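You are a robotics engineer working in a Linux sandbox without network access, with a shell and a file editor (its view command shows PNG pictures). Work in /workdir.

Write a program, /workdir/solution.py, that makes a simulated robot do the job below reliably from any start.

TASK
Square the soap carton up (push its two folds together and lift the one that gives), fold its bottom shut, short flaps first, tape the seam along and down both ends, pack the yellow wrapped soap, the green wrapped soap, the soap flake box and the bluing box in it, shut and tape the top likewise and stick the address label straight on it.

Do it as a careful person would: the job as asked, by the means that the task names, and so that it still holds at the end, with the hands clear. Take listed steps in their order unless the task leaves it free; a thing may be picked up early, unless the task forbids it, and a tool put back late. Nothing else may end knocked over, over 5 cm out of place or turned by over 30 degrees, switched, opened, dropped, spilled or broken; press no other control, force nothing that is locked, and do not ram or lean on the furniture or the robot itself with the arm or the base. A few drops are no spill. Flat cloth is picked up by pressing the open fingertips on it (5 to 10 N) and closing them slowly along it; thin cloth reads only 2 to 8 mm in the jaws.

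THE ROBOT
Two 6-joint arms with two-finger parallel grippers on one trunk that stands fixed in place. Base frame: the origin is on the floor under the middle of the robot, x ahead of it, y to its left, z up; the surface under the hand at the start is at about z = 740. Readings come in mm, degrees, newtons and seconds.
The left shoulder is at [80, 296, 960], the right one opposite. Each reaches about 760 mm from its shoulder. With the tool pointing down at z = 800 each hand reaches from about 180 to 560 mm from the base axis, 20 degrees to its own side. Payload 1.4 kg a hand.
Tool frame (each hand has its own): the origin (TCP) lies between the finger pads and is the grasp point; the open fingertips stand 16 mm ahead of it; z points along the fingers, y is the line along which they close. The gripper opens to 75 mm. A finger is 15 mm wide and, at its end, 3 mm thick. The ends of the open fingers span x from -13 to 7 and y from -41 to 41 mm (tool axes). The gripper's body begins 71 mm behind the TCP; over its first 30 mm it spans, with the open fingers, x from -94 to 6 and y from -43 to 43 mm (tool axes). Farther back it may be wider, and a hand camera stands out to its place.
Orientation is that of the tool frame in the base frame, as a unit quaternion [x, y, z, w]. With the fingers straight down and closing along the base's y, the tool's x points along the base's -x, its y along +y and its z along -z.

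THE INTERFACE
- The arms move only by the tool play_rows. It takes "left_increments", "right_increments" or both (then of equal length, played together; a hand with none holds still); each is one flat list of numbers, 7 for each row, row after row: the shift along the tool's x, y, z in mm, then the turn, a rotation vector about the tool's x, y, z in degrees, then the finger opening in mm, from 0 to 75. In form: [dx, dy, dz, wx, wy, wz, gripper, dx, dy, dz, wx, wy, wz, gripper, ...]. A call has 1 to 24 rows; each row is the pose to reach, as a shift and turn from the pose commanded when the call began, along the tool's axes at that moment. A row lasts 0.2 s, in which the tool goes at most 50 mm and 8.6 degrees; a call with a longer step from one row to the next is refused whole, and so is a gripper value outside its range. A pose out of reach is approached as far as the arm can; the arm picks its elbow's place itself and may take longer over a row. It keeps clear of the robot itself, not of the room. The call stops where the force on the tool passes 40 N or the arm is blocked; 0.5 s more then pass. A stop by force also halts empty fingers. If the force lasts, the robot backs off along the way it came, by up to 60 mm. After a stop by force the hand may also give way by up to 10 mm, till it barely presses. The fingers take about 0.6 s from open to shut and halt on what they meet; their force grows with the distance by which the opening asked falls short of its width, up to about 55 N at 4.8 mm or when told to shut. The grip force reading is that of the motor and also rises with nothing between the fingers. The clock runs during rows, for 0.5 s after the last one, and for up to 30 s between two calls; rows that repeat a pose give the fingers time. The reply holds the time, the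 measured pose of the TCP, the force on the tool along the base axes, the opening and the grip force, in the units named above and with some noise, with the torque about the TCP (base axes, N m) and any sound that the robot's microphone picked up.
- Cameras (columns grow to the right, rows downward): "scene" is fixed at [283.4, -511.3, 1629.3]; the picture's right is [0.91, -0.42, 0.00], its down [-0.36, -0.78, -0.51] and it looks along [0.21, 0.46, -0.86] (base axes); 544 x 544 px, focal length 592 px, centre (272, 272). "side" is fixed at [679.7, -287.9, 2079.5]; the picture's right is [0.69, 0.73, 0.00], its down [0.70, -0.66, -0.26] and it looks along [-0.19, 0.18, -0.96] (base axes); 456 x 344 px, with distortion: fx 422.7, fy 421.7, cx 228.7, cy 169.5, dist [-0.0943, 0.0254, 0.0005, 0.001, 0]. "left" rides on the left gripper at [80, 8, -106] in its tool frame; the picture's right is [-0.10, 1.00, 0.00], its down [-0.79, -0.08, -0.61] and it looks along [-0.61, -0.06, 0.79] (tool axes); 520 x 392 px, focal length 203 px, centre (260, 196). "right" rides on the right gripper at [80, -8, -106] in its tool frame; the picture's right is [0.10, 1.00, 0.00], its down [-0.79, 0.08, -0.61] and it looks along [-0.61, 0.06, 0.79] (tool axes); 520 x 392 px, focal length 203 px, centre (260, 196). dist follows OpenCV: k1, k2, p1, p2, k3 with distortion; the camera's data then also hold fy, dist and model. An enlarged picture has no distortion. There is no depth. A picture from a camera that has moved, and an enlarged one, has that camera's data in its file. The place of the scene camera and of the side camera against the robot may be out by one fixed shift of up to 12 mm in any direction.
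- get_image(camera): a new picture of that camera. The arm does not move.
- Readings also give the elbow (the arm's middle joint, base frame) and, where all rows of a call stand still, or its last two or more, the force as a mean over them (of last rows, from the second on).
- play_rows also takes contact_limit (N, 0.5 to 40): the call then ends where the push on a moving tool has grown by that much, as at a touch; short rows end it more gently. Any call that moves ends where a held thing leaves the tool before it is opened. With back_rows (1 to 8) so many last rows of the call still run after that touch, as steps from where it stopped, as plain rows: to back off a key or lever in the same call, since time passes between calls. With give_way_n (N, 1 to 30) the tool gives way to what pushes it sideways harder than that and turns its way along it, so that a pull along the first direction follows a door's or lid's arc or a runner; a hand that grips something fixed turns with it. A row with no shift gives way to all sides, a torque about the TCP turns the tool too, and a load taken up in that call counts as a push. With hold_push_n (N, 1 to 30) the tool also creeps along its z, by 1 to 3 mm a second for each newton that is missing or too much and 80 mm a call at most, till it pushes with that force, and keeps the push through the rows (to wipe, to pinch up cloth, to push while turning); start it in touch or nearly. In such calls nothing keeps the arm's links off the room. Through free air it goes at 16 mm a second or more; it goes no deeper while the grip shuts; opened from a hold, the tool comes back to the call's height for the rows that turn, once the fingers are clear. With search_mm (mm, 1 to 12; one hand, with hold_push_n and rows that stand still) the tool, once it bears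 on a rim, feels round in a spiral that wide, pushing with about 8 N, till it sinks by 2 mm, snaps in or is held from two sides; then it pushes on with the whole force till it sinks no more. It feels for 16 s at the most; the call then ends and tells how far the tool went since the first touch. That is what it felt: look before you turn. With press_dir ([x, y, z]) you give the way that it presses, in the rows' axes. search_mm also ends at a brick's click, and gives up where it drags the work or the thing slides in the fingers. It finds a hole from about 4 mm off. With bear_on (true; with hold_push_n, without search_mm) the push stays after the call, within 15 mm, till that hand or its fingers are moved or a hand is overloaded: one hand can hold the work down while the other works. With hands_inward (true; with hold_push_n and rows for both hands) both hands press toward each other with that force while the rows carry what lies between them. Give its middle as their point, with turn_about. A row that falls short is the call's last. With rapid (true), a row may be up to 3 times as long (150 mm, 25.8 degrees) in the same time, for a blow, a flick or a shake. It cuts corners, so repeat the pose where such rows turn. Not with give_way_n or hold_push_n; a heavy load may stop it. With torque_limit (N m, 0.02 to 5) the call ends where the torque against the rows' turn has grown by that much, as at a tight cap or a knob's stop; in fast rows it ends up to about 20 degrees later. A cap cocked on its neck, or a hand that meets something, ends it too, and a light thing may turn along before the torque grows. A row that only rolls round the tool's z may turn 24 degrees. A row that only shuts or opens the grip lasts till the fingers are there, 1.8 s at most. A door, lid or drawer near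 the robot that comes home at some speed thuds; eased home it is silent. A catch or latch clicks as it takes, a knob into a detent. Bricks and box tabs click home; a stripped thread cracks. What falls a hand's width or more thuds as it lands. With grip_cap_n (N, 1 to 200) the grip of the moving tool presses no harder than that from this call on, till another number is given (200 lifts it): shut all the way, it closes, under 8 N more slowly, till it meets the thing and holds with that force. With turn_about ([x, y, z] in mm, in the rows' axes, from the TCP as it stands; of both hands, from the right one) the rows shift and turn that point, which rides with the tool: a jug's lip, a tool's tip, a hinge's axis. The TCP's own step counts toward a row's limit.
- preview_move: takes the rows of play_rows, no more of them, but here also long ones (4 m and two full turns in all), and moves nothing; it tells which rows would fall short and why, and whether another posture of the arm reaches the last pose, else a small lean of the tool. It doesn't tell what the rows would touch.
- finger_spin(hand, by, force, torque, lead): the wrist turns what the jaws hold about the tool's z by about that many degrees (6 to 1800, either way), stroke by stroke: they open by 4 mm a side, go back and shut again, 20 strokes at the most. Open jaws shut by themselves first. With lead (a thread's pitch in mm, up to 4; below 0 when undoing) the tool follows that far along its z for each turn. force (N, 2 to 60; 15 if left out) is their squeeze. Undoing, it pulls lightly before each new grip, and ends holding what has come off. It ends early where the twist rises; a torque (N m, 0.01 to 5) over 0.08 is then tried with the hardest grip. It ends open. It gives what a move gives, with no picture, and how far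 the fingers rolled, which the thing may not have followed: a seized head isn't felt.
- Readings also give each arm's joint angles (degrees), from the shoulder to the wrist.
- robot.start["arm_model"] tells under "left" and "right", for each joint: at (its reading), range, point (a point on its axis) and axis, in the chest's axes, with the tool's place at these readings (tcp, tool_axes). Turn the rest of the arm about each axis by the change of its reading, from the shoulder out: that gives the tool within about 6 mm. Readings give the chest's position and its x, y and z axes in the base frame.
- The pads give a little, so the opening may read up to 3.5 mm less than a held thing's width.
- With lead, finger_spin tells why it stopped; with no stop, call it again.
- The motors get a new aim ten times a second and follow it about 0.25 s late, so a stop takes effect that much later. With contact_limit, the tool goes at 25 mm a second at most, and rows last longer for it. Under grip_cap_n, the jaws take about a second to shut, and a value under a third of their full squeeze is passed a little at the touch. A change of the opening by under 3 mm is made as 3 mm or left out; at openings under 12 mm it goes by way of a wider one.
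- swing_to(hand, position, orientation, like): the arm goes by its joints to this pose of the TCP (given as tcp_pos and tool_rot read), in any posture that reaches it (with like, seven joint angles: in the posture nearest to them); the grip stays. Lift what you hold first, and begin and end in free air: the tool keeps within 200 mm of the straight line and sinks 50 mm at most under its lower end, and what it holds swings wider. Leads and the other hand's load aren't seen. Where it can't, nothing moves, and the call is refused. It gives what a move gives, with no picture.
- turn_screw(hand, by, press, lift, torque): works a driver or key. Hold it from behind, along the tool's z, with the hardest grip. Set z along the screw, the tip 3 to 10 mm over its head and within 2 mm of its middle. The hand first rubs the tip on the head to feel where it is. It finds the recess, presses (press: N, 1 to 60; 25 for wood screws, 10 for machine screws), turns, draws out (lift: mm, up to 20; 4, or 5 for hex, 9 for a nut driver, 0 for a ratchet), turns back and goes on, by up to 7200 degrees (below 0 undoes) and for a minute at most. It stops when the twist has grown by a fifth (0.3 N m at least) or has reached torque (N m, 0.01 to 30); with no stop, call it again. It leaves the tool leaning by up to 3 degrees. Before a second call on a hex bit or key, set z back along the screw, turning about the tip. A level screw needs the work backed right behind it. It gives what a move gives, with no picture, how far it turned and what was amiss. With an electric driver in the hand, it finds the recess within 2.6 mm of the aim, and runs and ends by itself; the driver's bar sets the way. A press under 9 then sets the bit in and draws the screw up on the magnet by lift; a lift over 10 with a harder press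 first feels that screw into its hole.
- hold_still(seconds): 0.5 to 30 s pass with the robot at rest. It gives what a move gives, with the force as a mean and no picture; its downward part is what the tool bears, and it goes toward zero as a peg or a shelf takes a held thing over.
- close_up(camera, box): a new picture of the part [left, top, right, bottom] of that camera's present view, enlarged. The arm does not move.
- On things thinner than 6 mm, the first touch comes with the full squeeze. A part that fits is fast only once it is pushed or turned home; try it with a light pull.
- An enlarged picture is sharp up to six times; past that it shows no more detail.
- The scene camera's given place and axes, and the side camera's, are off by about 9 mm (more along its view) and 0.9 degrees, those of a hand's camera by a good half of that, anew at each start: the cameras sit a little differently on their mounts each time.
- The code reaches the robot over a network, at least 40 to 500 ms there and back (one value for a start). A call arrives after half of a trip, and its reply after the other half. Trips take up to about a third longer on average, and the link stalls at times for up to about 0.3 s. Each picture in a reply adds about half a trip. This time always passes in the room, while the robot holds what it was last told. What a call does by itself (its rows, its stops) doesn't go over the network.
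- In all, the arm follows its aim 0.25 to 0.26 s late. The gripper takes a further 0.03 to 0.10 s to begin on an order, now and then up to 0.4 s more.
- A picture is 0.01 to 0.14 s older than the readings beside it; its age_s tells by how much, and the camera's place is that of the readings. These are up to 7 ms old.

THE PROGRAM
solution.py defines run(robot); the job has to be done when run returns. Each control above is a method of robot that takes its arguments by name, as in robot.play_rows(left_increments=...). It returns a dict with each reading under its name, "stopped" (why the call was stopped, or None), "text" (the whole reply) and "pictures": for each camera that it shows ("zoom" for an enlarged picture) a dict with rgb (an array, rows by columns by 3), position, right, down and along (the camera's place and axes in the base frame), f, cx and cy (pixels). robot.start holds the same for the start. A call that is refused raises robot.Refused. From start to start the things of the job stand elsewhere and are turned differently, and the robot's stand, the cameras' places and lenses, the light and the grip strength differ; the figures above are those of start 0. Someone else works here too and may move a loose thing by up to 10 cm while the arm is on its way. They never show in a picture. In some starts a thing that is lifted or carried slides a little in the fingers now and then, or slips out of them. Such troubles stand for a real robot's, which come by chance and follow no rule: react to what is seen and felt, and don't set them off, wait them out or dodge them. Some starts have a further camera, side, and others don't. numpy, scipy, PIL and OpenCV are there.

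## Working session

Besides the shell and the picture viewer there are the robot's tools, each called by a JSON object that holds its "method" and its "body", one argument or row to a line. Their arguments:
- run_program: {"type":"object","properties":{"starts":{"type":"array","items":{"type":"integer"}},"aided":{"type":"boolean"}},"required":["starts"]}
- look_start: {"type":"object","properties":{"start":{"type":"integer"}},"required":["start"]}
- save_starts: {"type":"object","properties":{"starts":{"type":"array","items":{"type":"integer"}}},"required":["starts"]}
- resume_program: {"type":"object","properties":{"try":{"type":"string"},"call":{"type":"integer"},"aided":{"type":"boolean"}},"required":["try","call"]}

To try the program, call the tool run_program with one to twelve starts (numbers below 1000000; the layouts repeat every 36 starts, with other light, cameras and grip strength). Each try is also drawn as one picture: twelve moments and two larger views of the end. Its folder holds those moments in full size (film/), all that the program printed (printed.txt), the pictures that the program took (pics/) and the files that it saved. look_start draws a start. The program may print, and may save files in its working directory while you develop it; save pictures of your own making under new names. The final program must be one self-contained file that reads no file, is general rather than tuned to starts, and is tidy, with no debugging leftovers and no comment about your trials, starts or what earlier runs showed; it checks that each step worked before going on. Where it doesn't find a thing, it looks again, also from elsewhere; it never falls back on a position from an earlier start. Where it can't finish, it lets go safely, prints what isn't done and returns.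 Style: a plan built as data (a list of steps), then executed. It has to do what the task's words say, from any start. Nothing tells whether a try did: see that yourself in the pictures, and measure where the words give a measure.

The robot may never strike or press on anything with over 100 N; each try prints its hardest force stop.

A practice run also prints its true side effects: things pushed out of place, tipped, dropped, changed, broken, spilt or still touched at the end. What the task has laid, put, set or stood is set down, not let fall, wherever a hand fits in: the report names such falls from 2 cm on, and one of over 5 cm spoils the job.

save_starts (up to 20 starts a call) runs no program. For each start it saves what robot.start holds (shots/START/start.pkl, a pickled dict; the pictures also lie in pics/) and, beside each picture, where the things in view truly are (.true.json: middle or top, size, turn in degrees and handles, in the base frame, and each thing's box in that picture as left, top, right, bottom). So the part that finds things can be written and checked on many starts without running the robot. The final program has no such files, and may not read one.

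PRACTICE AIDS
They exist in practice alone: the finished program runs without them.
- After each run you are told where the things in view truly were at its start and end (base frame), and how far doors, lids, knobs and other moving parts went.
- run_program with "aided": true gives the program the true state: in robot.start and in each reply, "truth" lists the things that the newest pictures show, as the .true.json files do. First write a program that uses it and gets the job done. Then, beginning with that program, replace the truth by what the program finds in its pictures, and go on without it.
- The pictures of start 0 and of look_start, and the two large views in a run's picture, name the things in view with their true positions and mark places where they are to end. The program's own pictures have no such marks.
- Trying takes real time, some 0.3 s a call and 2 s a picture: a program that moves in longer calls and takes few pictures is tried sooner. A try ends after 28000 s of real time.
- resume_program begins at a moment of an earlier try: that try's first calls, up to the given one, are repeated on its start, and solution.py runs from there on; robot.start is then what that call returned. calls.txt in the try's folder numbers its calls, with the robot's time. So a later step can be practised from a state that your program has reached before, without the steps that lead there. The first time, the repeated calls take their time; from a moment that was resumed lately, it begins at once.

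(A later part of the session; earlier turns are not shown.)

```bash
cd /workdir && cat src/a_base.py src/d_rig.py dev/dbg.py mk last
```

```text
import cv2
import numpy as np
from scipy.optimize import least_squares
from scipy.spatial.transform import Rotation

HANDS = ("left", "right")
TABLE = 740.0


# ---------------------------------------------------------------- geometry

def vec(*values):
    return np.array(values, float)


def unit(v):
    return np.asarray(v, float) / np.linalg.norm(v)


def turn(rotvec):
    """Rotation matrix (or matrices) of a rotation vector in degrees."""
    return Rotation.from_rotvec(np.radians(rotvec)).as_matrix()


def turn_of(matrix):
    return np.degrees(Rotation.from_matrix(matrix).as_rotvec())


def cos(angle):
    return np.cos(np.radians(angle))


def sin(angle):
    return np.sin(np.radians(angle))


def rx(a):
    return np.array([[1, 0, 0], [0, cos(a), -sin(a)], [0, sin(a), cos(a)]])


def ry(a):
    return np.array([[cos(a), 0, sin(a)], [0, 1, 0], [-sin(a), 0, cos(a)]])


def rz(a):
    return np.array([[cos(a), -sin(a), 0], [sin(a), cos(a), 0], [0, 0, 1]])


def heading(v):
    return float(np.degrees(np.arctan2(v[1], v[0])))


def wrap(angle, period=360.0):
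    return (angle + period / 2) % period - period / 2


def tool_axes(z, x):
    """Tool frame with the fingers along z and its x as near to x as can be."""
    z = unit(z)
    x = unit(np.asarray(x, float) - z * np.dot(z, x))
    return np.column_stack([x, np.cross(z, x), z])


DOWN = ry(180)
UP = vec(0, 0, 1)


class Pose:
    """A place p and axes R; pose @ pose chains, pose(points) maps points."""

    def __init__(self, p=(0, 0, 0), R=np.eye(3)):
        self.p, self.R = np.array(p, float), np.array(R, float)

    def __matmul__(self, other):
        return Pose(self(other.p), self.R @ other.R)

    def __call__(self, points):
        return np.asarray(points, float) @ self.R.T + self.p

    def inv(self):
        return Pose(-self.R.T @ self.p, self.R.T)

    def shifted(self, shift):
        return Pose(self.p + shift, self.R)

    def towards(self, other, share):
        twist = turn_of(self.R.T @ other.R)
        return Pose(self.p + share * (other.p - self.p), self.R @ turn(share * twist))

    def gap(self, other):
        return np.linalg.norm(other.p - self.p), np.linalg.norm(turn_of(self.R.T @ other.R))


# ---------------------------------------------------------------- the arms

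SIDE = {"left": -1, "right": 1}
SAFE_RANGE = np.array([[-100, 120], [-60, 110], [24, 168], [-86, 86], [5, 175], [-116, 116.0]])
UPPER_ARM, FOREARM, WRIST = vec(0, 0, 264), vec(-60, 0, 245), vec(0, 0, 73.9)
WRIST_TO_TCP = vec(44, 0, 166.4)


def arm_base(hand):
    return vec(60, -300 * SIDE[hand], 960)


def arm_frames(hand, q):
    """Frames of upper arm, forearm, wrist link and tool for six joint angles."""
    s = SIDE[hand]
    upper = Pose(arm_base(hand), rz(s * q[0])) @ Pose((20, 0, 0), ry(q[1]))
    fore = upper @ Pose(UPPER_ARM, ry(q[2]))
    wrist = fore @ Pose(FOREARM, ry(q[3]))
    tool = wrist @ Pose(WRIST, rx(s * (q[4] - 90)) @ rz(s * q[5])) @ Pose(WRIST_TO_TCP)
    return upper, fore, wrist, tool


def forward(hand, q):
    return arm_frames(hand, q)[-1]


def inverse(hand, pose):
    """Joint angles for a tool pose; too far away, the elbow angle comes out too small."""
    s = SIDE[hand]
    centre = pose(-WRIST_TO_TCP) - arm_base(hand)
    yaw = heading(centre)
    local = rz(-yaw) @ pose.R
    lean = np.degrees(np.arcsin(np.clip(-local[1, 2], -1, 1)))
    pitch = wrap(heading(local[[2, 0], 2]) - 135) + 135
    roll = heading(((ry(pitch) @ rx(lean)).T @ local)[:, 0])
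    out = np.hypot(centre[0], centre[1]) - 20 - WRIST[2] * sin(pitch)
    up = centre[2] - WRIST[2] * cos(pitch)
    a, b = UPPER_ARM[2], np.linalg.norm(FOREARM)
    bend_cos = (out ** 2 + up ** 2 - a * a - b * b) / (2 * a * b)
    bend = np.degrees(np.arccos(np.clip(bend_cos, -1, 1)))
    shoulder = heading((up, out)) - heading((a + b * cos(bend), b * sin(bend)))
    elbow = bend + heading((FOREARM[2], -FOREARM[0])) - 100 * max(0.0, bend_cos - 1)
    return vec(s * yaw, shoulder, elbow, pitch - shoulder - elbow, 90 + s * lean, s * roll)


def sag(q):
    """How far the joints give under the arm's own weight, beyond their readings."""
    pitch = q[1] + q[2] + q[3]
    hang = 0.9 * sin(pitch) * cos(q[4] - 90) + 0.5 * sin(pitch) - 0.22 * cos(pitch)
    lean = 0.5 * cos(pitch) * -sin(q[4] - 90)
    fore = 3.2 * sin(q[1] + q[2] - 14) + hang
    upper = 8.0 * sin(q[1]) + fore
    return vec(0, 0.04 * upper, 0.04 * fore, 0.45 * hang + 0.14 * np.tanh(hang / 0.05),
               0.45 * lean + 0.14 * np.tanh(lean / 0.05), 0)


STIFFNESS = vec(80, 80, 80, 10, 10, 10)
TIP = vec(0, 0, 15)


def pushing(hand, pose, force, point=TIP):
    """The pose to command so that the soft arm stands at pose, exerting force at a tool point."""
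    q = inverse(hand, pose)
    slopes = np.array([forward(hand, q + d)(point) - forward(hand, q - d)(point) for d in 0.5 * np.eye(6)])
    torques = np.degrees(slopes) @ np.asarray(force, float) / 1000
    return forward(hand, q + np.degrees(torques / STIFFNESS))

# ---------------------------------------------------------------- moving

class Trouble(Exception):
    """A step did not work out."""


class Rig:
    """The robot in true coordinates: corrects readings and commands by the calibration."""

    def __init__(self, robot):
        self.robot, self.reply = robot, robot.start
        self.offsets = {h: np.zeros(6) for h in HANDS}
        self.scene_shift = np.zeros(6)
        self.told = {h: self.read(h) for h in HANDS}
        self.aim = {h: self.pose(h) for h in HANDS}
        self.grip = {h: float(np.clip(round(self.opening(h)), 0, 75)) for h in HANDS}
        self.nominal_mounts = {h: Pose((80, -8 * SIDE[h], -106), tool_axes(
            (-0.6097, 0.0597 * SIDE[h], 0.7902), (0.0974 * SIDE[h], 0.9953, 0))) for h in HANDS}
        self.mounts = dict(self.nominal_mounts)

    def read(self, hand):
        return Pose(self.reply[hand + "_tcp_pos"], Rotation.from_quat(self.reply[hand + "_tool_rot"]).as_matrix())

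    def opening(self, hand):
        return self.reply[hand + "_opening"]

    def force(self, hand):
        return np.array(self.reply.get(hand + "_mean force", self.reply[hand + "_ft_force"]), float)

    def to_true(self, hand, pose):
        q = inverse(hand, pose)
        return forward(hand, q + sag(q) + self.offsets[hand])

    def to_read(self, hand, pose):
        q = inverse(hand, pose) - self.offsets[hand]
        return forward(hand, np.clip(q - sag(q), SAFE_RANGE[:, 0], SAFE_RANGE[:, 1]))

    def pose(self, hand):
        return self.to_true(hand, self.read(hand))

    def room(self, hand, pose):
        """Degrees that the joints have left to their ends at this pose."""
        q = inverse(hand, pose) - self.offsets[hand]
        return min((q - SAFE_RANGE[:, 0]).min(), (SAFE_RANGE[:, 1] - q).min())

    def adopt(self, calibration):
        self.offsets, self.mounts = calibration["offsets"], calibration["mounts"]
        self.scene_shift = calibration["scene"]
        self.aim = {h: self.to_true(h, self.told[h]) for h in HANDS}

    def look(self, camera, box=None):
        if box is None:
            picture = self.robot.get_image(camera=camera)["pictures"][camera]
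        else:
            picture = self.robot.close_up(camera=camera, box=[int(v) for v in box])["pictures"]["zoom"]
        view = View(picture, camera)
        if camera == "scene":
            view.pose = nudged(view.told, self.scene_shift)
            return view
        tool = view.told @ self.nominal_mounts[camera].inv()
        view.joints = inverse(camera, tool)
        view.tool = self.to_true(camera, tool)
        view.pose = view.tool @ self.mounts[camera]
        if box is None:
            for outline in GRIPPER_OUTLINE:
                cv2.fillPoly(view.free, [np.array(outline)], 0)
        return view

    def follow(self, paths, grips=None, step=35.0, spin=7.0, rest=0, **options):
        """Leads one or both hands through lists of poses in step; returns why it stopped, or None."""
        grips = {h: float((grips or {}).get(h, self.grip[h])) for h in paths}
        last = {h: self.aim[h] for h in paths}
        rows = []
        for k in range(max(len(path) for path in paths.values())):
            goal = {h: path[min(k, len(path) - 1)] for h, path in paths.items()}
            gaps = np.array([last[h].gap(goal[h]) for h in paths]).max(0)
            count = max(1, int(np.ceil(max(gaps[0] / step, gaps[1] / spin) - 1e-6)))
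            rows += [{h: last[h].towards(goal[h], (i + 1) / count) for h in paths} for i in range(count)]
            last = goal
        rows += [rows[-1]] * rest
        self.grip.update(grips)
        for first in range(0, len(rows), 24):
            chunk, increments = rows[first:first + 24], {}
            for h in paths:
                shifts = [self.told[h].inv() @ self.to_read(h, row[h]) for row in chunk]
                increments[h + "_increments"] = [float(v) for s in shifts for v in (*s.p, *turn_of(s.R), grips[h])]
            self.reply = self.robot.play_rows(**increments, **options)
            stopped = self.reply["stopped"] or next((k for k in self.reply if "out of reach" in k), None)
            if stopped: log('STOP', stopped, [l for l in self.reply["text"].split(chr(10)) if not l.startswith(('left_', 'right_', 'chest', 'time')) and 'allow a turn' not in l])  # DEV
            for h in paths: REC.append((h, stopped, np.array([inverse(h, P) for P in [self.told[h]] + [self.to_read(h, row[h]) for row in chunk]]), inverse(h, self.read(h)), self.force(h)))  # DEV
            for h in paths:
                self.told[h] = self.read(h) if stopped else self.to_read(h, chunk[-1][h])
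                self.aim[h] = self.pose(h) if stopped else chunk[-1][h]
            if stopped:
                return stopped
        return None

    def go(self, hand, *poses, grip=None, **options):
        return self.follow({hand: poses}, None if grip is None else {hand: grip}, **options)

    def joint_path(self, hand, goal, start=None):
        """Poses on the way to a goal along a straight line in joint space."""
        a, b = inverse(hand, start or self.aim[hand]), inverse(hand, goal)
        count = int(np.abs(b - a).max() / 3) + 1
        fine = [forward(hand, a + (b - a) * i / count) for i in range(count + 1)]
        path = [fine[0]]
        for pose, after in zip(fine[1:], fine[2:]):
            far, turned = path[-1].gap(after)
            if far > 44 or turned > 7.8:
                path.append(pose)
        return path[1:] + [goal]

    def set_grip(self, hand, grip, rest=3, **options):
        return self.go(hand, self.aim[hand], grip=grip, rest=rest, **options)

    def settle(self, hand, goal, within=1.5, tries=3):
        """Moves the command on until the hand itself stands at the goal."""
        for _ in range(tries):
            at = self.pose(hand)
            far, turned = at.gap(goal)
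            if far < within and turned < within:
                break
            aim = self.aim[hand]
            self.go(hand, Pose(aim.p + 0.9 * (goal.p - at.p), turn(0.9 * turn_of(goal.R @ at.R.T)) @ aim.R), rest=1)


SURVEY = [(6, 5, 104, 66, 90, 5), (-12, 8, 100, 62, 112, -62), (14, -2, 108, 62, 118, -100),
          (20, 22, 80, 48, 80, -75), (8, 8, 116, 42, 56, 40), (20, 18, 86, 76, 72, 85)]


def survey(rig):
    """Both hands look at the table from several postures; calibrates from these views."""
    views = []
    for joints in SURVEY:
        rig.follow({h: rig.joint_path(h, forward(h, joints)) for h in HANDS}, {h: 75 for h in HANDS},
                   step=45, spin=8, rest=2)
        views += [rig.look(h) for h in HANDS]
        if joints is SURVEY[1]:
            views.append(rig.look("scene"))
    calibration = calibrate(views, rig.nominal_mounts)
    rig.adopt(calibration)
    return views, calibration

# ---- dev helpers
import pickle, time
np.set_printoptions(linewidth=200, suppress=True, precision=1)
LOG = open('log.txt', 'w')
REC = []
import atexit; atexit.register(lambda: REC and pickle.dump(REC, open('rec.pkl', 'wb')))
def log(*a): print(*a, file=LOG, flush=True)
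def st(rig, tag=''):
    for h in HANDS:
        P = rig.pose(h); Aim = rig.aim[h]
        log(' ', tag, h[0], 't=%.0f' % rig.reply['time_s'], 'p', P.p, 'err', P.p - Aim.p, turn_of(P.R @ Aim.R.T), 'F', rig.force(h), 'op', rig.opening(h), 'room %.0f' % rig.room(h, Aim), rig.reply['stopped'] or '')
def truth(rig, cam='scene', tag='', quiet=False):
    r = rig.robot.get_image(camera=cam); T = r.get('truth') or []
    if isinstance(T, dict): T = T.get('things', T)
    D = {}
    for t in T: D.setdefault(t['name'].replace('soap carton ', ''), t)
    if not quiet:
        c = D.get('soap carton', {})
        log('TRUTH', tag, c.get('centre'), c.get('yaw'), c.get('tilt'), {''.join(w[0] for w in k.split()) if 'flap' in k else k: t['now'] for k, t in sorted(D.items()) if 'now' in t})
    return D
def zoom(rig, X, size, cam='scene'):
    v = View(rig.robot.start['pictures'][cam], cam) if cam in rig.robot.start.get('pictures', {}) else rig.look(cam)
    u = v.project(X); r = size / 2 * v.f / np.linalg.norm(np.array(X) - v.pose.p); h, w = v.rgb.shape[:2]
    r = min(r, min(h, w) / 2); u = np.clip(u, r, [w - r, h - r])
    return rig.robot.close_up(camera=cam, box=[int(x) for x in (u[0] - r, u[1] - r, u[0] + r, u[1] + r)])
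def dump(name, x): pickle.dump(x, open(name, 'wb'))
def plain(v): return dict(rgb=v.rgb, camera=v.camera, f=v.f, centre=v.centre, told=(v.told.p, v.told.R), pose=(v.pose.p, v.pose.R), free=v.free, joints=getattr(v, 'joints', None))
def unplain(d):
    v = View.__new__(View); v.__dict__.update(d); v.told = Pose(*d['told']); v.pose = Pose(*d['pose']); return v
def cal_from(x, rig):
    x = np.array(x)
    return dict(offsets={'left': x[:6], 'right': x[12:18]}, mounts={'left': nudged(rig.nominal_mounts['left'], x[6:12]), 'right': nudged(rig.nominal_mounts['right'], x[18:24])}, scene=x[24:30])
CAL={0:[-1.4, -0.46, -0.05, -1.85, -2.83, -2.9, -3.0, 1.21, -1.38, -0.13, -0.18, -0.0, 0.72, -0.78, -0.12, -3.34, 0.33, -4.19, 6.71, -1.41, -2.65, 0.43, -0.16, 0.05, -1.81, -10.08, 18.84, 0.26, 0.29, 0.59],
9:[0.38, -0.94, 0.37, -1.96, 1.23, 0.87, 6.01, 0.67, -4.61, -0.06, -0.37, -0.25, 0.19, -0.71, 0.02, -1.29, 1.16, -0.73, -0.11, 5.57, -6.93, 0.11, 0.2, 0.24, 10.43, -8.74, 1.06, -0.35, -0.16, 0.19]}
def dev_rig(robot,n):
    rig=Rig(robot); rig.adopt(cal_from(CAL[n],rig)); return rig
#!/bin/sh
cd /workdir; cat src/[a-y]_*.py dev/dbg.py "$@" > solution.py; python3 -m py_compile solution.py; date +%T
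#!/bin/bash
# usage: last cols size pattern n [start]
cd /workdir; date +%T; R=$(ls -d runs/*_start${5:-*} | tail -1); echo $R; cut -c1-220 $R/log.txt | tail -${N:-60}
[ -n "$1" ] && python3 dev/tile.py $1 $2 $(ls $R/pics/*.png | grep -E "$3" | sort | tail -$4)
exit 0
```

```bash
cd /workdir && cat src/c_calib.py dev/e9.py dev/e8.py dev/e5.py dev/lib.py dev/truth.py; cat start0/pics/000_scene.json; cat shots/0/pics/000_scene.true.json | head -c 6000
```

```text
# ---------------------------------------------------------------- pictures

class View:
    """A picture with the pose of its camera (axes: right, down, along)."""

    def __init__(self, picture, camera, pose=None):
        self.rgb, self.camera = picture["rgb"], camera
        self.f, self.centre = picture["f"], vec(picture["cx"], picture["cy"])
        axes = np.column_stack([picture[k] for k in ("right", "down", "along")])
        self.told = Pose(picture["position"], Rotation.from_matrix(axes).as_matrix())
        self.pose = pose or self.told
        self.free = np.ones(self.rgb.shape[:2], np.uint8)

    def project(self, points):
        """Array indices (column, row) of points; those behind the camera land far outside."""
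        local = (np.asarray(points, float) - self.pose.p) @ self.pose.R
        depth = local[..., 2:]
        pixels = self.centre - 0.5 + self.f * local[..., :2] / np.maximum(depth, 5)
        return np.where(depth > 5, pixels, -1e4)

    def rays(self, pixels):
        flat = (np.asarray(pixels, float) + 0.5 - self.centre) / self.f
        return np.concatenate([flat, np.ones_like(flat[..., :1])], -1) @ self.pose.R.T

    def on_level(self, pixels, z):
        rays = self.rays(pixels)
        return self.pose.p + rays * (z - self.pose.p[2]) / np.minimum(rays[..., 2:], -1e-3)

    def sample(self, image, points, smooth=cv2.INTER_LINEAR):
        """Values of an image of this view at a two-dimensional array of points."""
        pixels = np.clip(self.project(points), -1e4, 1e4).astype(np.float32)
        return cv2.remap(image, pixels[..., 0], pixels[..., 1], smooth)

    def sees(self, points):
        return self.sample(self.free, points, cv2.INTER_NEAREST) > 0


def level_grid(xs, ys, z):
    x, y = np.meshgrid(xs, ys, indexing="ij")
    return np.stack([x, y, np.full_like(x, z)], -1)


# ---------------------------------------------------------------- self-calibration

FINGERTIPS = np.array([[7, -39.8, 15.7], [7, 39.8, 15.7]])
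GRIPPER_OUTLINE = ([[85, 290], [120, 225], [192, 155], [224, 160], [224, 290]],
                   [[296, 290], [296, 160], [328, 155], [400, 225], [445, 290]],
                   [[85, 258], [445, 258], [440, 340], [410, 392], [110, 392], [85, 340]])


def find_fingertips(views):
    """Pixels of both open fingertips: they are the part that is colourless in every view."""
    colour = np.percentile([v.rgb[140:230].astype(np.float32) @ vec(1.5, 0, -1) for v in views], 70, axis=0)
    colour = cv2.resize(colour.astype(np.float32), None, fx=4, fy=4, interpolation=cv2.INTER_CUBIC)
    tips = []
    for first, last in ((170, 245), (275, 350)):
        part = colour[:, 4 * first:4 * last]
        dark = part < (np.percentile(part[-80:], 15) + np.median(part[:80])) / 2
        labels = cv2.connectedComponents(dark.astype(np.uint8))[1]
        rows, columns = np.nonzero(labels == np.bincount(labels[-1][labels[-1] > 0]).argmax())
        top = rows.min()
        tips.append([first + (columns[rows < top + 10].mean() + 0.5) / 4, 140 + top / 4])
    return np.array(tips) - 0.5


def table_features(view, step=1.5):
    """SIFT features of the view as seen from straight above: pixels, places, descriptors."""
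    xs, ys = np.arange(140, 860, step), np.arange(-660, 480, step)
    grid = level_grid(xs, ys, TABLE + 18)
    grey = view.sample(cv2.cvtColor(view.rgb, cv2.COLOR_RGB2GRAY), grid, cv2.INTER_CUBIC)
    sharp = (grid - view.pose.p) @ view.pose.R[:, 2] < 2.8 * view.f
    usable = cv2.erode((view.sees(grid) & sharp).astype(np.uint8), np.ones((11, 11)))
    sift = cv2.SIFT_create(contrastThreshold=0.008, edgeThreshold=12)
    keys = {k.pt: k for k in sift.detect(grey, usable)}.values()
    keys = sorted(keys, key=lambda k: -k.response)[:1100]
    for key in keys:
        key.angle = 0
    keys, looks = sift.compute(grey, keys)
    if len(keys) < 20:
        return None
    cells = np.array([k.pt for k in keys]) - 0.25
    places = grid[0, 0] + step * np.column_stack([cells[:, 1], cells[:, 0], 0 * cells[:, 0]])
    return view.project(places), places, np.sqrt(looks / (looks.sum(1, keepdims=True) + 1e-6))


def match_features(view_a, a, view_b, b):
    """Index pairs of features that look alike, lie near each other and fit one camera motion."""
    distance = 2 - 2 * a[2] @ b[2].T
    rows = np.arange(len(distance))
    best = distance.argmin(1)
    first, mutual = distance[rows, best], distance.argmin(0)[best] == rows
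    distance[rows, best] = 9
    near = np.linalg.norm(a[1] - b[1][best], axis=1) < 140
    rows = rows[mutual & near & (first < 0.7 * distance.min(1)) & (first < 0.28)]
    if len(rows) < 10:
        return []
    flat_a = (a[0][rows] - view_a.centre) / view_a.f
    flat_b = (b[0][best[rows]] - view_b.centre) / view_b.f
    fits = cv2.findEssentialMat(flat_a, flat_b, np.eye(3), cv2.RANSAC, 0.99, 0.006, 200)[1]
    if fits is None or fits.sum() < 10:
        return []
    return [(i, best[i]) for i in rows[fits[:, 0] > 0]]


def feature_tracks(views):
    """Points seen in several views: for each sighting its view, point and pixel; first guesses."""
    found = [table_features(view) for view in views]
    parent = {}

    def root(key):
        while parent.setdefault(key, key) != key:
            key = parent[key]
        return key

    for i, a in enumerate(found):
        for j, b in enumerate(found[:i]):
            if a and b:
                for m, n in match_features(views[i], a, views[j], b):
                    parent[root((i, m))] = root((j, n))
    groups = {}
    for key in list(parent):
        groups.setdefault(root(key), []).append(key)
    groups = [g for g in groups.values() if len({i for i, _ in g}) == len(g)]
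    sightings = [(i, n, *found[i][0][m]) for n, g in enumerate(groups) for i, m in g]
    points = np.array([np.mean([found[i][1][m] for i, m in g], 0) for g in groups])
    table = np.array(sightings)
    return table[:, 0].astype(int), table[:, 1].astype(int), table[:, 2:], points


def table_points(points, spread):
    """Which of the well-measured points lie in the lowest plane that holds many of them."""
    sure = (spread < 4) & (np.abs(points[:, 2] - TABLE) < 30)
    x, y, z = (points - vec(420, -100, TABLE)).T
    best, most = sure & False, 0
    for slope_x in np.arange(-0.03, 0.031, 0.005):
        for slope_y in np.arange(-0.02, 0.021, 0.004):
            height = z - slope_x * x - slope_y * y
            above = height[sure] - np.arange(-16, 16)[:, None]
            score = np.exp(-(above / 2) ** 2).sum(1) - ((above < -4) & (above > -16)).sum(1)
            if score.max() > most:
                best, most = sure & (np.abs(height - score.argmax() + 16) < 3), score.max()
    return best


def bundle_adjust(views, tracks, pose_of, prior, count):
    """Fits parameters and points to the sightings. pose_of(i) gives the indices of the
    parameters of view i and its pose as a function of them; prior(x) gives further residuals."""
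    seen_in, seen, pixels, points = tracks
    x, points = np.zeros(count), points.copy()
    focal = np.array([v.f for v in views])[seen_in, None]
    centre = np.array([v.centre - 0.5 for v in views])[seen_in]
    on_table = np.zeros(len(points), bool)
    for scale in (20, 20, 8, 8, 4, 2, 2, 1, 1, 0.8, 0.8, 0.7, 0.7, 0.7):
        poses, slopes = [], np.zeros((len(views), 6, count))
        for i in range(len(views)):
            indices, pose_at = pose_of(i)
            poses.append(pose_at(x[indices]))
            for k, nudge in zip(indices, 0.01 * np.eye(len(indices))):
                moved = pose_at(x[indices] + nudge)
                spin = moved.R @ poses[i].R.T
                slopes[i, :, k] = 100 * np.r_[moved.p - poses[i].p, spin[2, 1], spin[0, 2], spin[1, 0]]
        axes = np.array([p.R for p in poses])[seen_in]
        offset = points[seen] - np.array([p.p for p in poses])[seen_in]
        local = np.einsum("nji,nj->ni", axes, offset)
        depth = np.maximum(local[:, 2:], 20)
        miss = centre + focal * local[:, :2] / depth - pixels
        weight = 1 / (1 + (miss ** 2).sum(1, keepdims=True) / scale ** 2) ** 0.75 / max(0.6, scale / 2)
        lens = np.concatenate([np.tile(np.eye(2), (len(miss), 1, 1)), -(local[:, :2] / depth)[..., None]], 2)
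        by_point = (weight * focal / depth)[..., None] * lens @ axes.transpose(0, 2, 1)
        by_x = np.concatenate([-by_point, np.cross(by_point, offset[:, None])], 2) @ slopes[seen_in]
        both = np.concatenate([by_point, by_x, (weight * miss)[..., None]], 2)
        sums = np.zeros((len(points), 3, 4 + count))
        np.add.at(sums, seen, by_point.transpose(0, 2, 1) @ both)
        hold = 1 / np.where(on_table, 3.0, 30.0 if scale > 3 else 200.0) ** 2
        sums[:, :, :3] += 1e-6 * np.eye(3)
        sums[:, 2, 2] += hold
        sums[:, 2, -1] += hold * (points[:, 2] - TABLE - 18 * ~on_table)
        solved = np.linalg.solve(sums[:, :, :3], sums[:, :, 3:])
        rows = both[:, :, 3:].reshape(-1, count + 1)
        normal = rows.T @ rows - sums[:, :, 3:].reshape(-1, count + 1).T @ solved.reshape(-1, count + 1)
        extra = prior(x)
        extra = np.column_stack([100 * (prior(x + d) - extra) for d in 0.01 * np.eye(count)] + [extra])
        normal += extra.T @ extra
        step = -np.linalg.solve(normal[:count, :count], normal[:count, -1])
        x += step
        points -= solved[:, :, :-1] @ step + solved[:, :, -1]
        spread = np.sqrt(np.linalg.inv(sums[:, :, :3])[:, 2, 2])
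        if scale == 0.8:
            on_table = table_points(points, spread)
    return x, points, spread, np.linalg.norm(miss, axis=1)


def nudged(pose, change):
    return Pose(pose.p + change[:3], turn(change[3:6]) @ pose.R)


def calibrate(views, mounts):
    """Joint offsets, camera mounts and the scene camera's pose from views of the table.
    Hand views carry their joint readings as .joints; mounts are the cameras' nominal poses."""
    tips = {h: find_fingertips([v for v in views if v.camera == h]) for h in HANDS}
    lens = {v.camera: v for v in views}
    first = {"left": 0, "right": 12, "scene": 24}
    count = 30 + 6 * len(views)
    spread = np.r_[[1, 1, 1, 3, 3, 3, 3.5, 3.5, 3.5, 0.35, 0.35, 0.35] * 2, [9] * 3, [0.7] * 3,
                   [0.1, 0.04, 0.04, 0.08, 0.15, 0.15] * len(views)]

    def pose_of(i):
        view = views[i]
        start = first[view.camera]
        if view.camera == "scene":
            return np.arange(start, start + 6), lambda x: nudged(view.told, x)
        joints = view.joints + sag(view.joints)
        return (np.r_[start:start + 12, 30 + 6 * i:36 + 6 * i],
                lambda x: forward(view.camera, joints + x[:6] + x[12:]) @ nudged(mounts[view.camera], x[6:12]))

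    def tip_misses(hand, x):
        local = nudged(mounts[hand], x[first[hand] + 6:first[hand] + 12]).inv()(FINGERTIPS)
        return (lens[hand].centre - 0.5 + lens[hand].f * local[:, :2] / local[:, 2:] - tips[hand]).ravel()

    def prior(x):
        return np.concatenate([x / spread] + [tip_misses(h, x) / 0.5 for h in HANDS])

    tracks = feature_tracks(views)
    x, points, depth_spread, miss = bundle_adjust(views, tracks, pose_of, prior, count)
    for i, view in enumerate(views):
        indices, pose_at = pose_of(i)
        view.pose = pose_at(x[indices])
    good = {c: sum(int(np.sum((tracks[0] == i) & (miss < 1))) for i, v in enumerate(views) if v.camera == c)
            for c in first}
    return dict(offsets={h: x[first[h]:first[h] + 6] for h in HANDS},
                mounts={h: nudged(mounts[h], x[first[h] + 6:first[h] + 12]) for h in HANDS},
                scene=x[24:30], good=good, points=points[depth_spread < 3], x=x,
                tips=[tip_misses(h, x) for h in HANDS], miss=np.median(miss))
def run(robot):
    rig=dev_rig(robot,0)
    C=Pose((400,-65,740))
    def at(v,z,lean,point): 
        R=C.R@rx(lean)@DOWN
        return Pose(C((0,v,z))-R@point,R)
    L=lambda v,z,lean,F=(0,0,0): pushing('left',at(v,z,lean,TIP),C.R@vec(*F))
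    R=lambda v,z,lean,F=(0,0,0): pushing('right',at(v,z,lean,TIP),C.R@vec(*F))
    def angle(tag=''):
        D=truth(rig,'right',quiet=True); c=D['soap carton']
        a=[t['now'] if 'back' not in k else 180-t['now'] for k,t in D.items() if k.endswith('wall')][0]
        log('  angle',tag,a,c['centre'],c['yaw'],c['tilt']); return a,Pose((*c['centre'][:2],740),rz(c['yaw']+90))
    for ll,rl,h in ((-28,25,25),(-15,12,25),(-35,35,25),(-8,25,25),(-28,25,70),(-28,10,0)):
        log('CONFIG',ll,rl,h)
        rig.follow({'left':[L(135,50,ll),L(135,6,ll)],'right':[R(-310,50,min(rl,25)),R(-310,4,min(rl,25))]},{'left':0,'right':0})
        rig.follow({'left':[L(128,2,ll),L(122,0,ll,(0,-5,-8))],'right':[R(-305,0,min(rl,25),(0,0,-2)),R(-292,0,min(rl,25),(0,6,-1))]},step=8)
        rig.follow({'left':[L(122,0,ll,(0,-9,-12))],'right':[R(-292,0,min(rl,25),(0,10,0)),R(-292,h,rl,(0,12,2-12*h/410))]},step=8)
        for F in range(16,37,2):
            stop=rig.follow({'left':[L(122,0,ll,(0,-F*.8,-12))],'right':[R(-292,h,rl,(0,F,1-F*h/410))]},step=8,spin=3,rest=1)
            a,b=rig.pose('right')(TIP),rig.pose('left')(TIP); log(F,a,b,'gap %.1f'%np.linalg.norm(a-b),rig.force('right'),rig.force('left'))
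            if F==16: g0=np.linalg.norm(a-b); z0=a[2]
            if stop or np.linalg.norm(a-b)<g0-5-.6*(F-16) or a[2]>z0+14: break
        angle('opened')
        rig.follow({'left':[L(122,0,ll,(0,0,-3)),L(140,10,ll),L(140,60,ll)],'right':[R(-292,h,rl,(0,3,0)),R(-300,10,25),R(-325,60,20)]},step=12,spin=4)
        a,C=angle('released')
        rig.go('right',R(-320,120,0),R(-60,110,0),R(-60,10,0,(0,0,-5)),step=25,rest=1); angle('pressed')
        rig.go('right',R(-60,70,0),R(-310,90,20)); a,C=angle('after')
    dump('rec.pkl',REC)
def run(robot):
    rig=dev_rig(robot,0); V=[]
    G=Pose((409,-486,769),rz(10))@Pose((161,-52,0))
    T=Pose((-196,35,-6),ry(-30)@DOWN)
    P=G@T
    rig.go('right',*rig.joint_path('right',P.shifted((-20,0,110))),grip=50)
    rig.go('right',P.shifted((-10,0,50)),rest=1); rig.settle('right',P.shifted((-10,0,50))); st(rig,'above'); truth(rig,'right')
    d=rig.aim['right'].p-rig.pose('right').p
    rig.go('right',P.shifted(d),step=15,rest=1); rig.settle('right',P); st(rig,'at'); 
    rig.set_grip('right',0,rest=5); st(rig,'shut'); log(rig.reply['right_gripper_force']); D=truth(rig,'right'); log(D.get('red tape gun'))
    T=G.inv()@rig.pose('right'); log('T',T.p,turn_of(T.R))
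    rig.go('right',P.shifted((0,0,120)),step=15,rest=4); st(rig,'up'); log(rig.reply['right_moment']); D=truth(rig,'right'); log(D.get('red tape gun'))
    # show to the left camera
    cam=rig.mounts['left']
    X=vec(430,-60,900)
    C=Pose(X+vec(-60,70,70),tool_axes(-vec(-60,70,70),vec(-1,-1,0)))
    for G2 in [Pose(X,rz(70)),Pose(X,rz(100)),Pose(X,rz(100)@rx(-60))]:
        rig.go('right',*rig.joint_path('right',G2@T),rest=3,step=25,spin=5); st(rig,'show'); log(rig.reply['right_moment'])
        Gt=rig.pose('right')@T.inv(); log(Gt.p,turn_of(Gt.R)); D=truth(rig,'scene'); log(D.get('red tape gun'))
        zoom(rig,Gt.p,170); 
        for L in [Pose((400,90,960),rz(-70)@ry(-10)@DOWN),Pose((400,130,900),rz(-80)@ry(-25)@DOWN)]:
            rig.go('left',*rig.joint_path('left',L),rest=2)
            v=rig.look('left'); u=np.clip(v.project(Gt.p),45,[475,347]); z=rig.look('left',(u[0]-45,u[1]-45,u[0]+45,u[1]+45)); V+=[plain(v),plain(z)]
    dump('v.pkl',V)
def run(robot):
    rig=dev_rig(robot,0)
    C=Pose((400,-65,740))
    L=lambda v,z,t=-10: C@Pose((0,v,z),rx(t)@DOWN)
    rig.follow({'left':[L(140,150),L(140,14)],'right':[L(-310,150,25),L(-310,13,25)]},{'left':0,'right':0})
    rig.follow({'left':[L(120,14)],'right':[L(-290,13,25)]},step=5); st(rig,'in'); truth(rig)
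    rig.follow({'left':[L(112,14)],'right':[L(-280,13,25)]},step=5); st(rig,'in'); truth(rig,'right')
    def arc(th):
        k=min(1,th/40)
        return L(-120-173*cos(th)+12*(1-k)-3*k,3+173*sin(th)+4*(1-k)-8*k,25-25*min(1,th/70))
    a=2
    for b in (6,12,25,45,70,90,110):
        rig.go('right',*[arc(t) for t in np.linspace(a,b,6)[1:]],step=8); a=b
        st(rig,f'th{b}'); truth(rig,'side')
    zoom(rig,(400,-65,830),450)
    rig.go('right',*[arc(t) for t in np.linspace(a,80,6)[1:]],step=8);truth(rig)
    rig.go('right',*[arc(t) for t in np.linspace(80,50,6)[1:]],step=8);truth(rig)
    rig.go('right',L(-330,200,0));truth(rig)
    rig.reply=robot.hold_still(seconds=10);truth(rig)
import glob, os
os.chdir('/workdir/dev')
for f in sorted(glob.glob('/workdir/src/[a-y]_*.py')) + ['/workdir/dev/dbg.py']:
    exec(compile(open(f).read(), f, 'exec'))
os.chdir('/workdir')
def log(*a): print(*a)
def save(img, name='t'): cv2.imwrite(f'/workdir/dev/{name}.png', img[..., ::-1])
def grid_of(ims, cols):
    h = max(i.shape[0] for i in ims); w = max(i.shape[1] for i in ims)
    ims = [np.pad(i, ((0, h - i.shape[0]), (0, w - i.shape[1]), (0, 0))) for i in ims]
    ims += [np.zeros_like(ims[0])] * (-len(ims) % cols)
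    return np.vstack([np.hstack(ims[i:i + cols]) for i in range(0, len(ims), cols)])
import json,glob
def truth(i):
    out=[];seen=set()
    for f in sorted(glob.glob(f'/workdir/shots/{i}/pics/*.true.json')):
        for t in json.load(open(f))['things']:
            k=(t['name'],tuple(t.get('centre',t.get('top',[]))))
            if k in seen: continue
            seen.add(k); out.append(t)
    return out
if __name__=='__main__':
    names=set()
    for i in range(36):
        T=truth(i)
        s=f'{i:2d} '
        for t in T: names.add(t['name'])
        for n in ['soap carton','tape gun','label feeder','address label']:
            for t in T:
                if t['name']==n: s+=f"| {n[:6]} {t['centre']} {t['yaw']} {t['size'] if n!='label feeder' else ''}"
        print(s.replace('.0',''))
    print(names)
    for t in truth(3): 
        t.pop('box',0); print(t)
{"position": [283.4, -511.3, 1629.3], "right": [0.9065, -0.4222, 0.0], "down": [-0.3643, -0.7822, -0.5053], "along": [0.2134, 0.4581, -0.8629], "f": 592.1, "cx": 272.0, "cy": 272.0, "age_s": 0.039}{"time_s": 0.0, "things": [{"name": "soap carton", "centre": [400.0, -65.0, 742.0], "size": [240.0, 101.0, 4.0], "yaw": -90.0, "tilt": 0, "foot_top_z": [740.0, 743.0]}, {"name": "wrapped soap", "centre": [345.0, 318.0, 759.0], "size": [95.0, 44.0, 38.0], "yaw": -5.0, "tilt": 0, "foot_top_z": [740.0, 778.0], "box": [141, 134, 154, 149]}, {"name": "soap carton inside", "top": [355.0, -65.0, 828.0], "size": [228.0, 158.0], "yaw": -90.0}, {"name": "wrapped soap", "centre": [252.0, 228.0, 759.0], "size": [95.0, 44.0, 38.0], "yaw": -19.0, "tilt": 0, "foot_top_z": [740.0, 778.0], "box": [69, 190, 105, 221]}, {"name": "soap flake box", "centre": [425.0, 140.0, 759.0], "size": [100.0, 52.0, 38.0], "yaw": 0.0, "tilt": 0, "foot_top_z":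 [740.0, 778.0], "box": [171, 181, 232, 231]}, {"name": "bluing box", "centre": [449.0, 272.0, 756.0], "size": [70.0, 46.0, 32.0], "yaw": -96.0, "tilt": 0, "foot_top_z": [740.0, 772.0], "box": [172, 134, 205, 175]}, {"name": "address label", "centre": [545.0, 195.0, 815.0], "size": [76.0, 114.0, 0.0], "yaw": -90.0, "tilt": 0, "foot_top_z": [814.0, 816.0], "box": [212, 121, 284, 169]}, {"name": "soap carton left bottom flap", "centre": [310.0, -30.0, 749.0], "handles": [[275.0, -57.0, 750.0]], "moves": "turns", "axis": [0.0, -1.0, 0.03], "pivot": [353.0, -30.0, 749.0], "now": 0.0, "shut_open": [90.0, 0.0], "box": [137, 260, 218, 356]}, {"name": "soap carton front bottom flap", "centre": [306.0, -65.0, 742.0], "handles": [[271.0, -26.0, 742.0]], "moves": "turns", "axis": [0.0, 1.0, 0.0], "pivot": [349.0, -65.0, 742.0], "now": 0.0, "shut_open": [90.0, 0.0], "box": [136, 279, 216, 376]}, {"name": "soap carton left wall", "centre": [400.0, -30.0, 749.0], "moves": "turns", "axis": [-1.0, 0.0, 0.0], "pivot": [400.0, -115.0, 750.0], "now": 2.0, "shut_open": [90.0, 0.0], "box": [182, 240, 271, 336]}, {"name": "soap carton left top flap", "centre": [490.0, -30.0, 749.0], "handles": [[525.0, -30.0, 749.0]], "moves": "turns", "axis": [0.0, 1.0, -0.03], "pivot": [447.0, -30.0, 749.0], "now": 0.0, "shut_open": [90.0, 0.0], "box": [232, 225, 315, 313]}, {"name": "soap carton back bottom flap", "centre": [306.0, -235.0, 752.0], "handles": [[272.0, -274.0, 752.0]], "moves": "turns", "axis": [0.0, -1.0, 0.0], "pivot": [349.0, -235.0, 752.0], "now": 0.0, "shut_open": [90.0, 0.0], "box": [168, 339, 278, 499]}, {"name": "soap carton front top flap", "centre": [494.0, -65.0, 742.0], "handles": [[529.0, -65.0, 742.0]], "moves": "turns", "axis": [0.0, -1.0, 0.0], "pivot": [451.0, -65.0, 742.0],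 "now": 0.0, "shut_open": [90.0, 0.0], "box": [272, 225, 317, 314]}, {"name": "soap carton back wall", "centre": [400.0, -235.0, 752.0], "moves": "turns", "axis": [-1.0, 0.0, 0.0], "pivot": [400.0, -355.0, 750.0], "now": 178.0, "shut_open": [90.0, 0.0], "box": [216, 313, 342, 475]}, {"name": "soap carton right bottom flap", "centre": [310.0, -270.0, 745.0], "handles": [[275.0, -243.0, 744.0]], "moves": "turns", "axis": [0.0, 1.0, -0.03], "pivot": [353.0, -270.0, 745.0], "now": -0.0, "shut_open": [90.0, 0.0], "box": [227, 473, 277, 498]}, {"name": "label feeder", "centre": [571.0, 195.0, 777.0], "size": [120.0, 118.0, 75.0], "yaw": -90.0, "tilt": 0, "foot_top_z": [740.0, 815.0], "box": [221, 110, 302, 195]}]}
```

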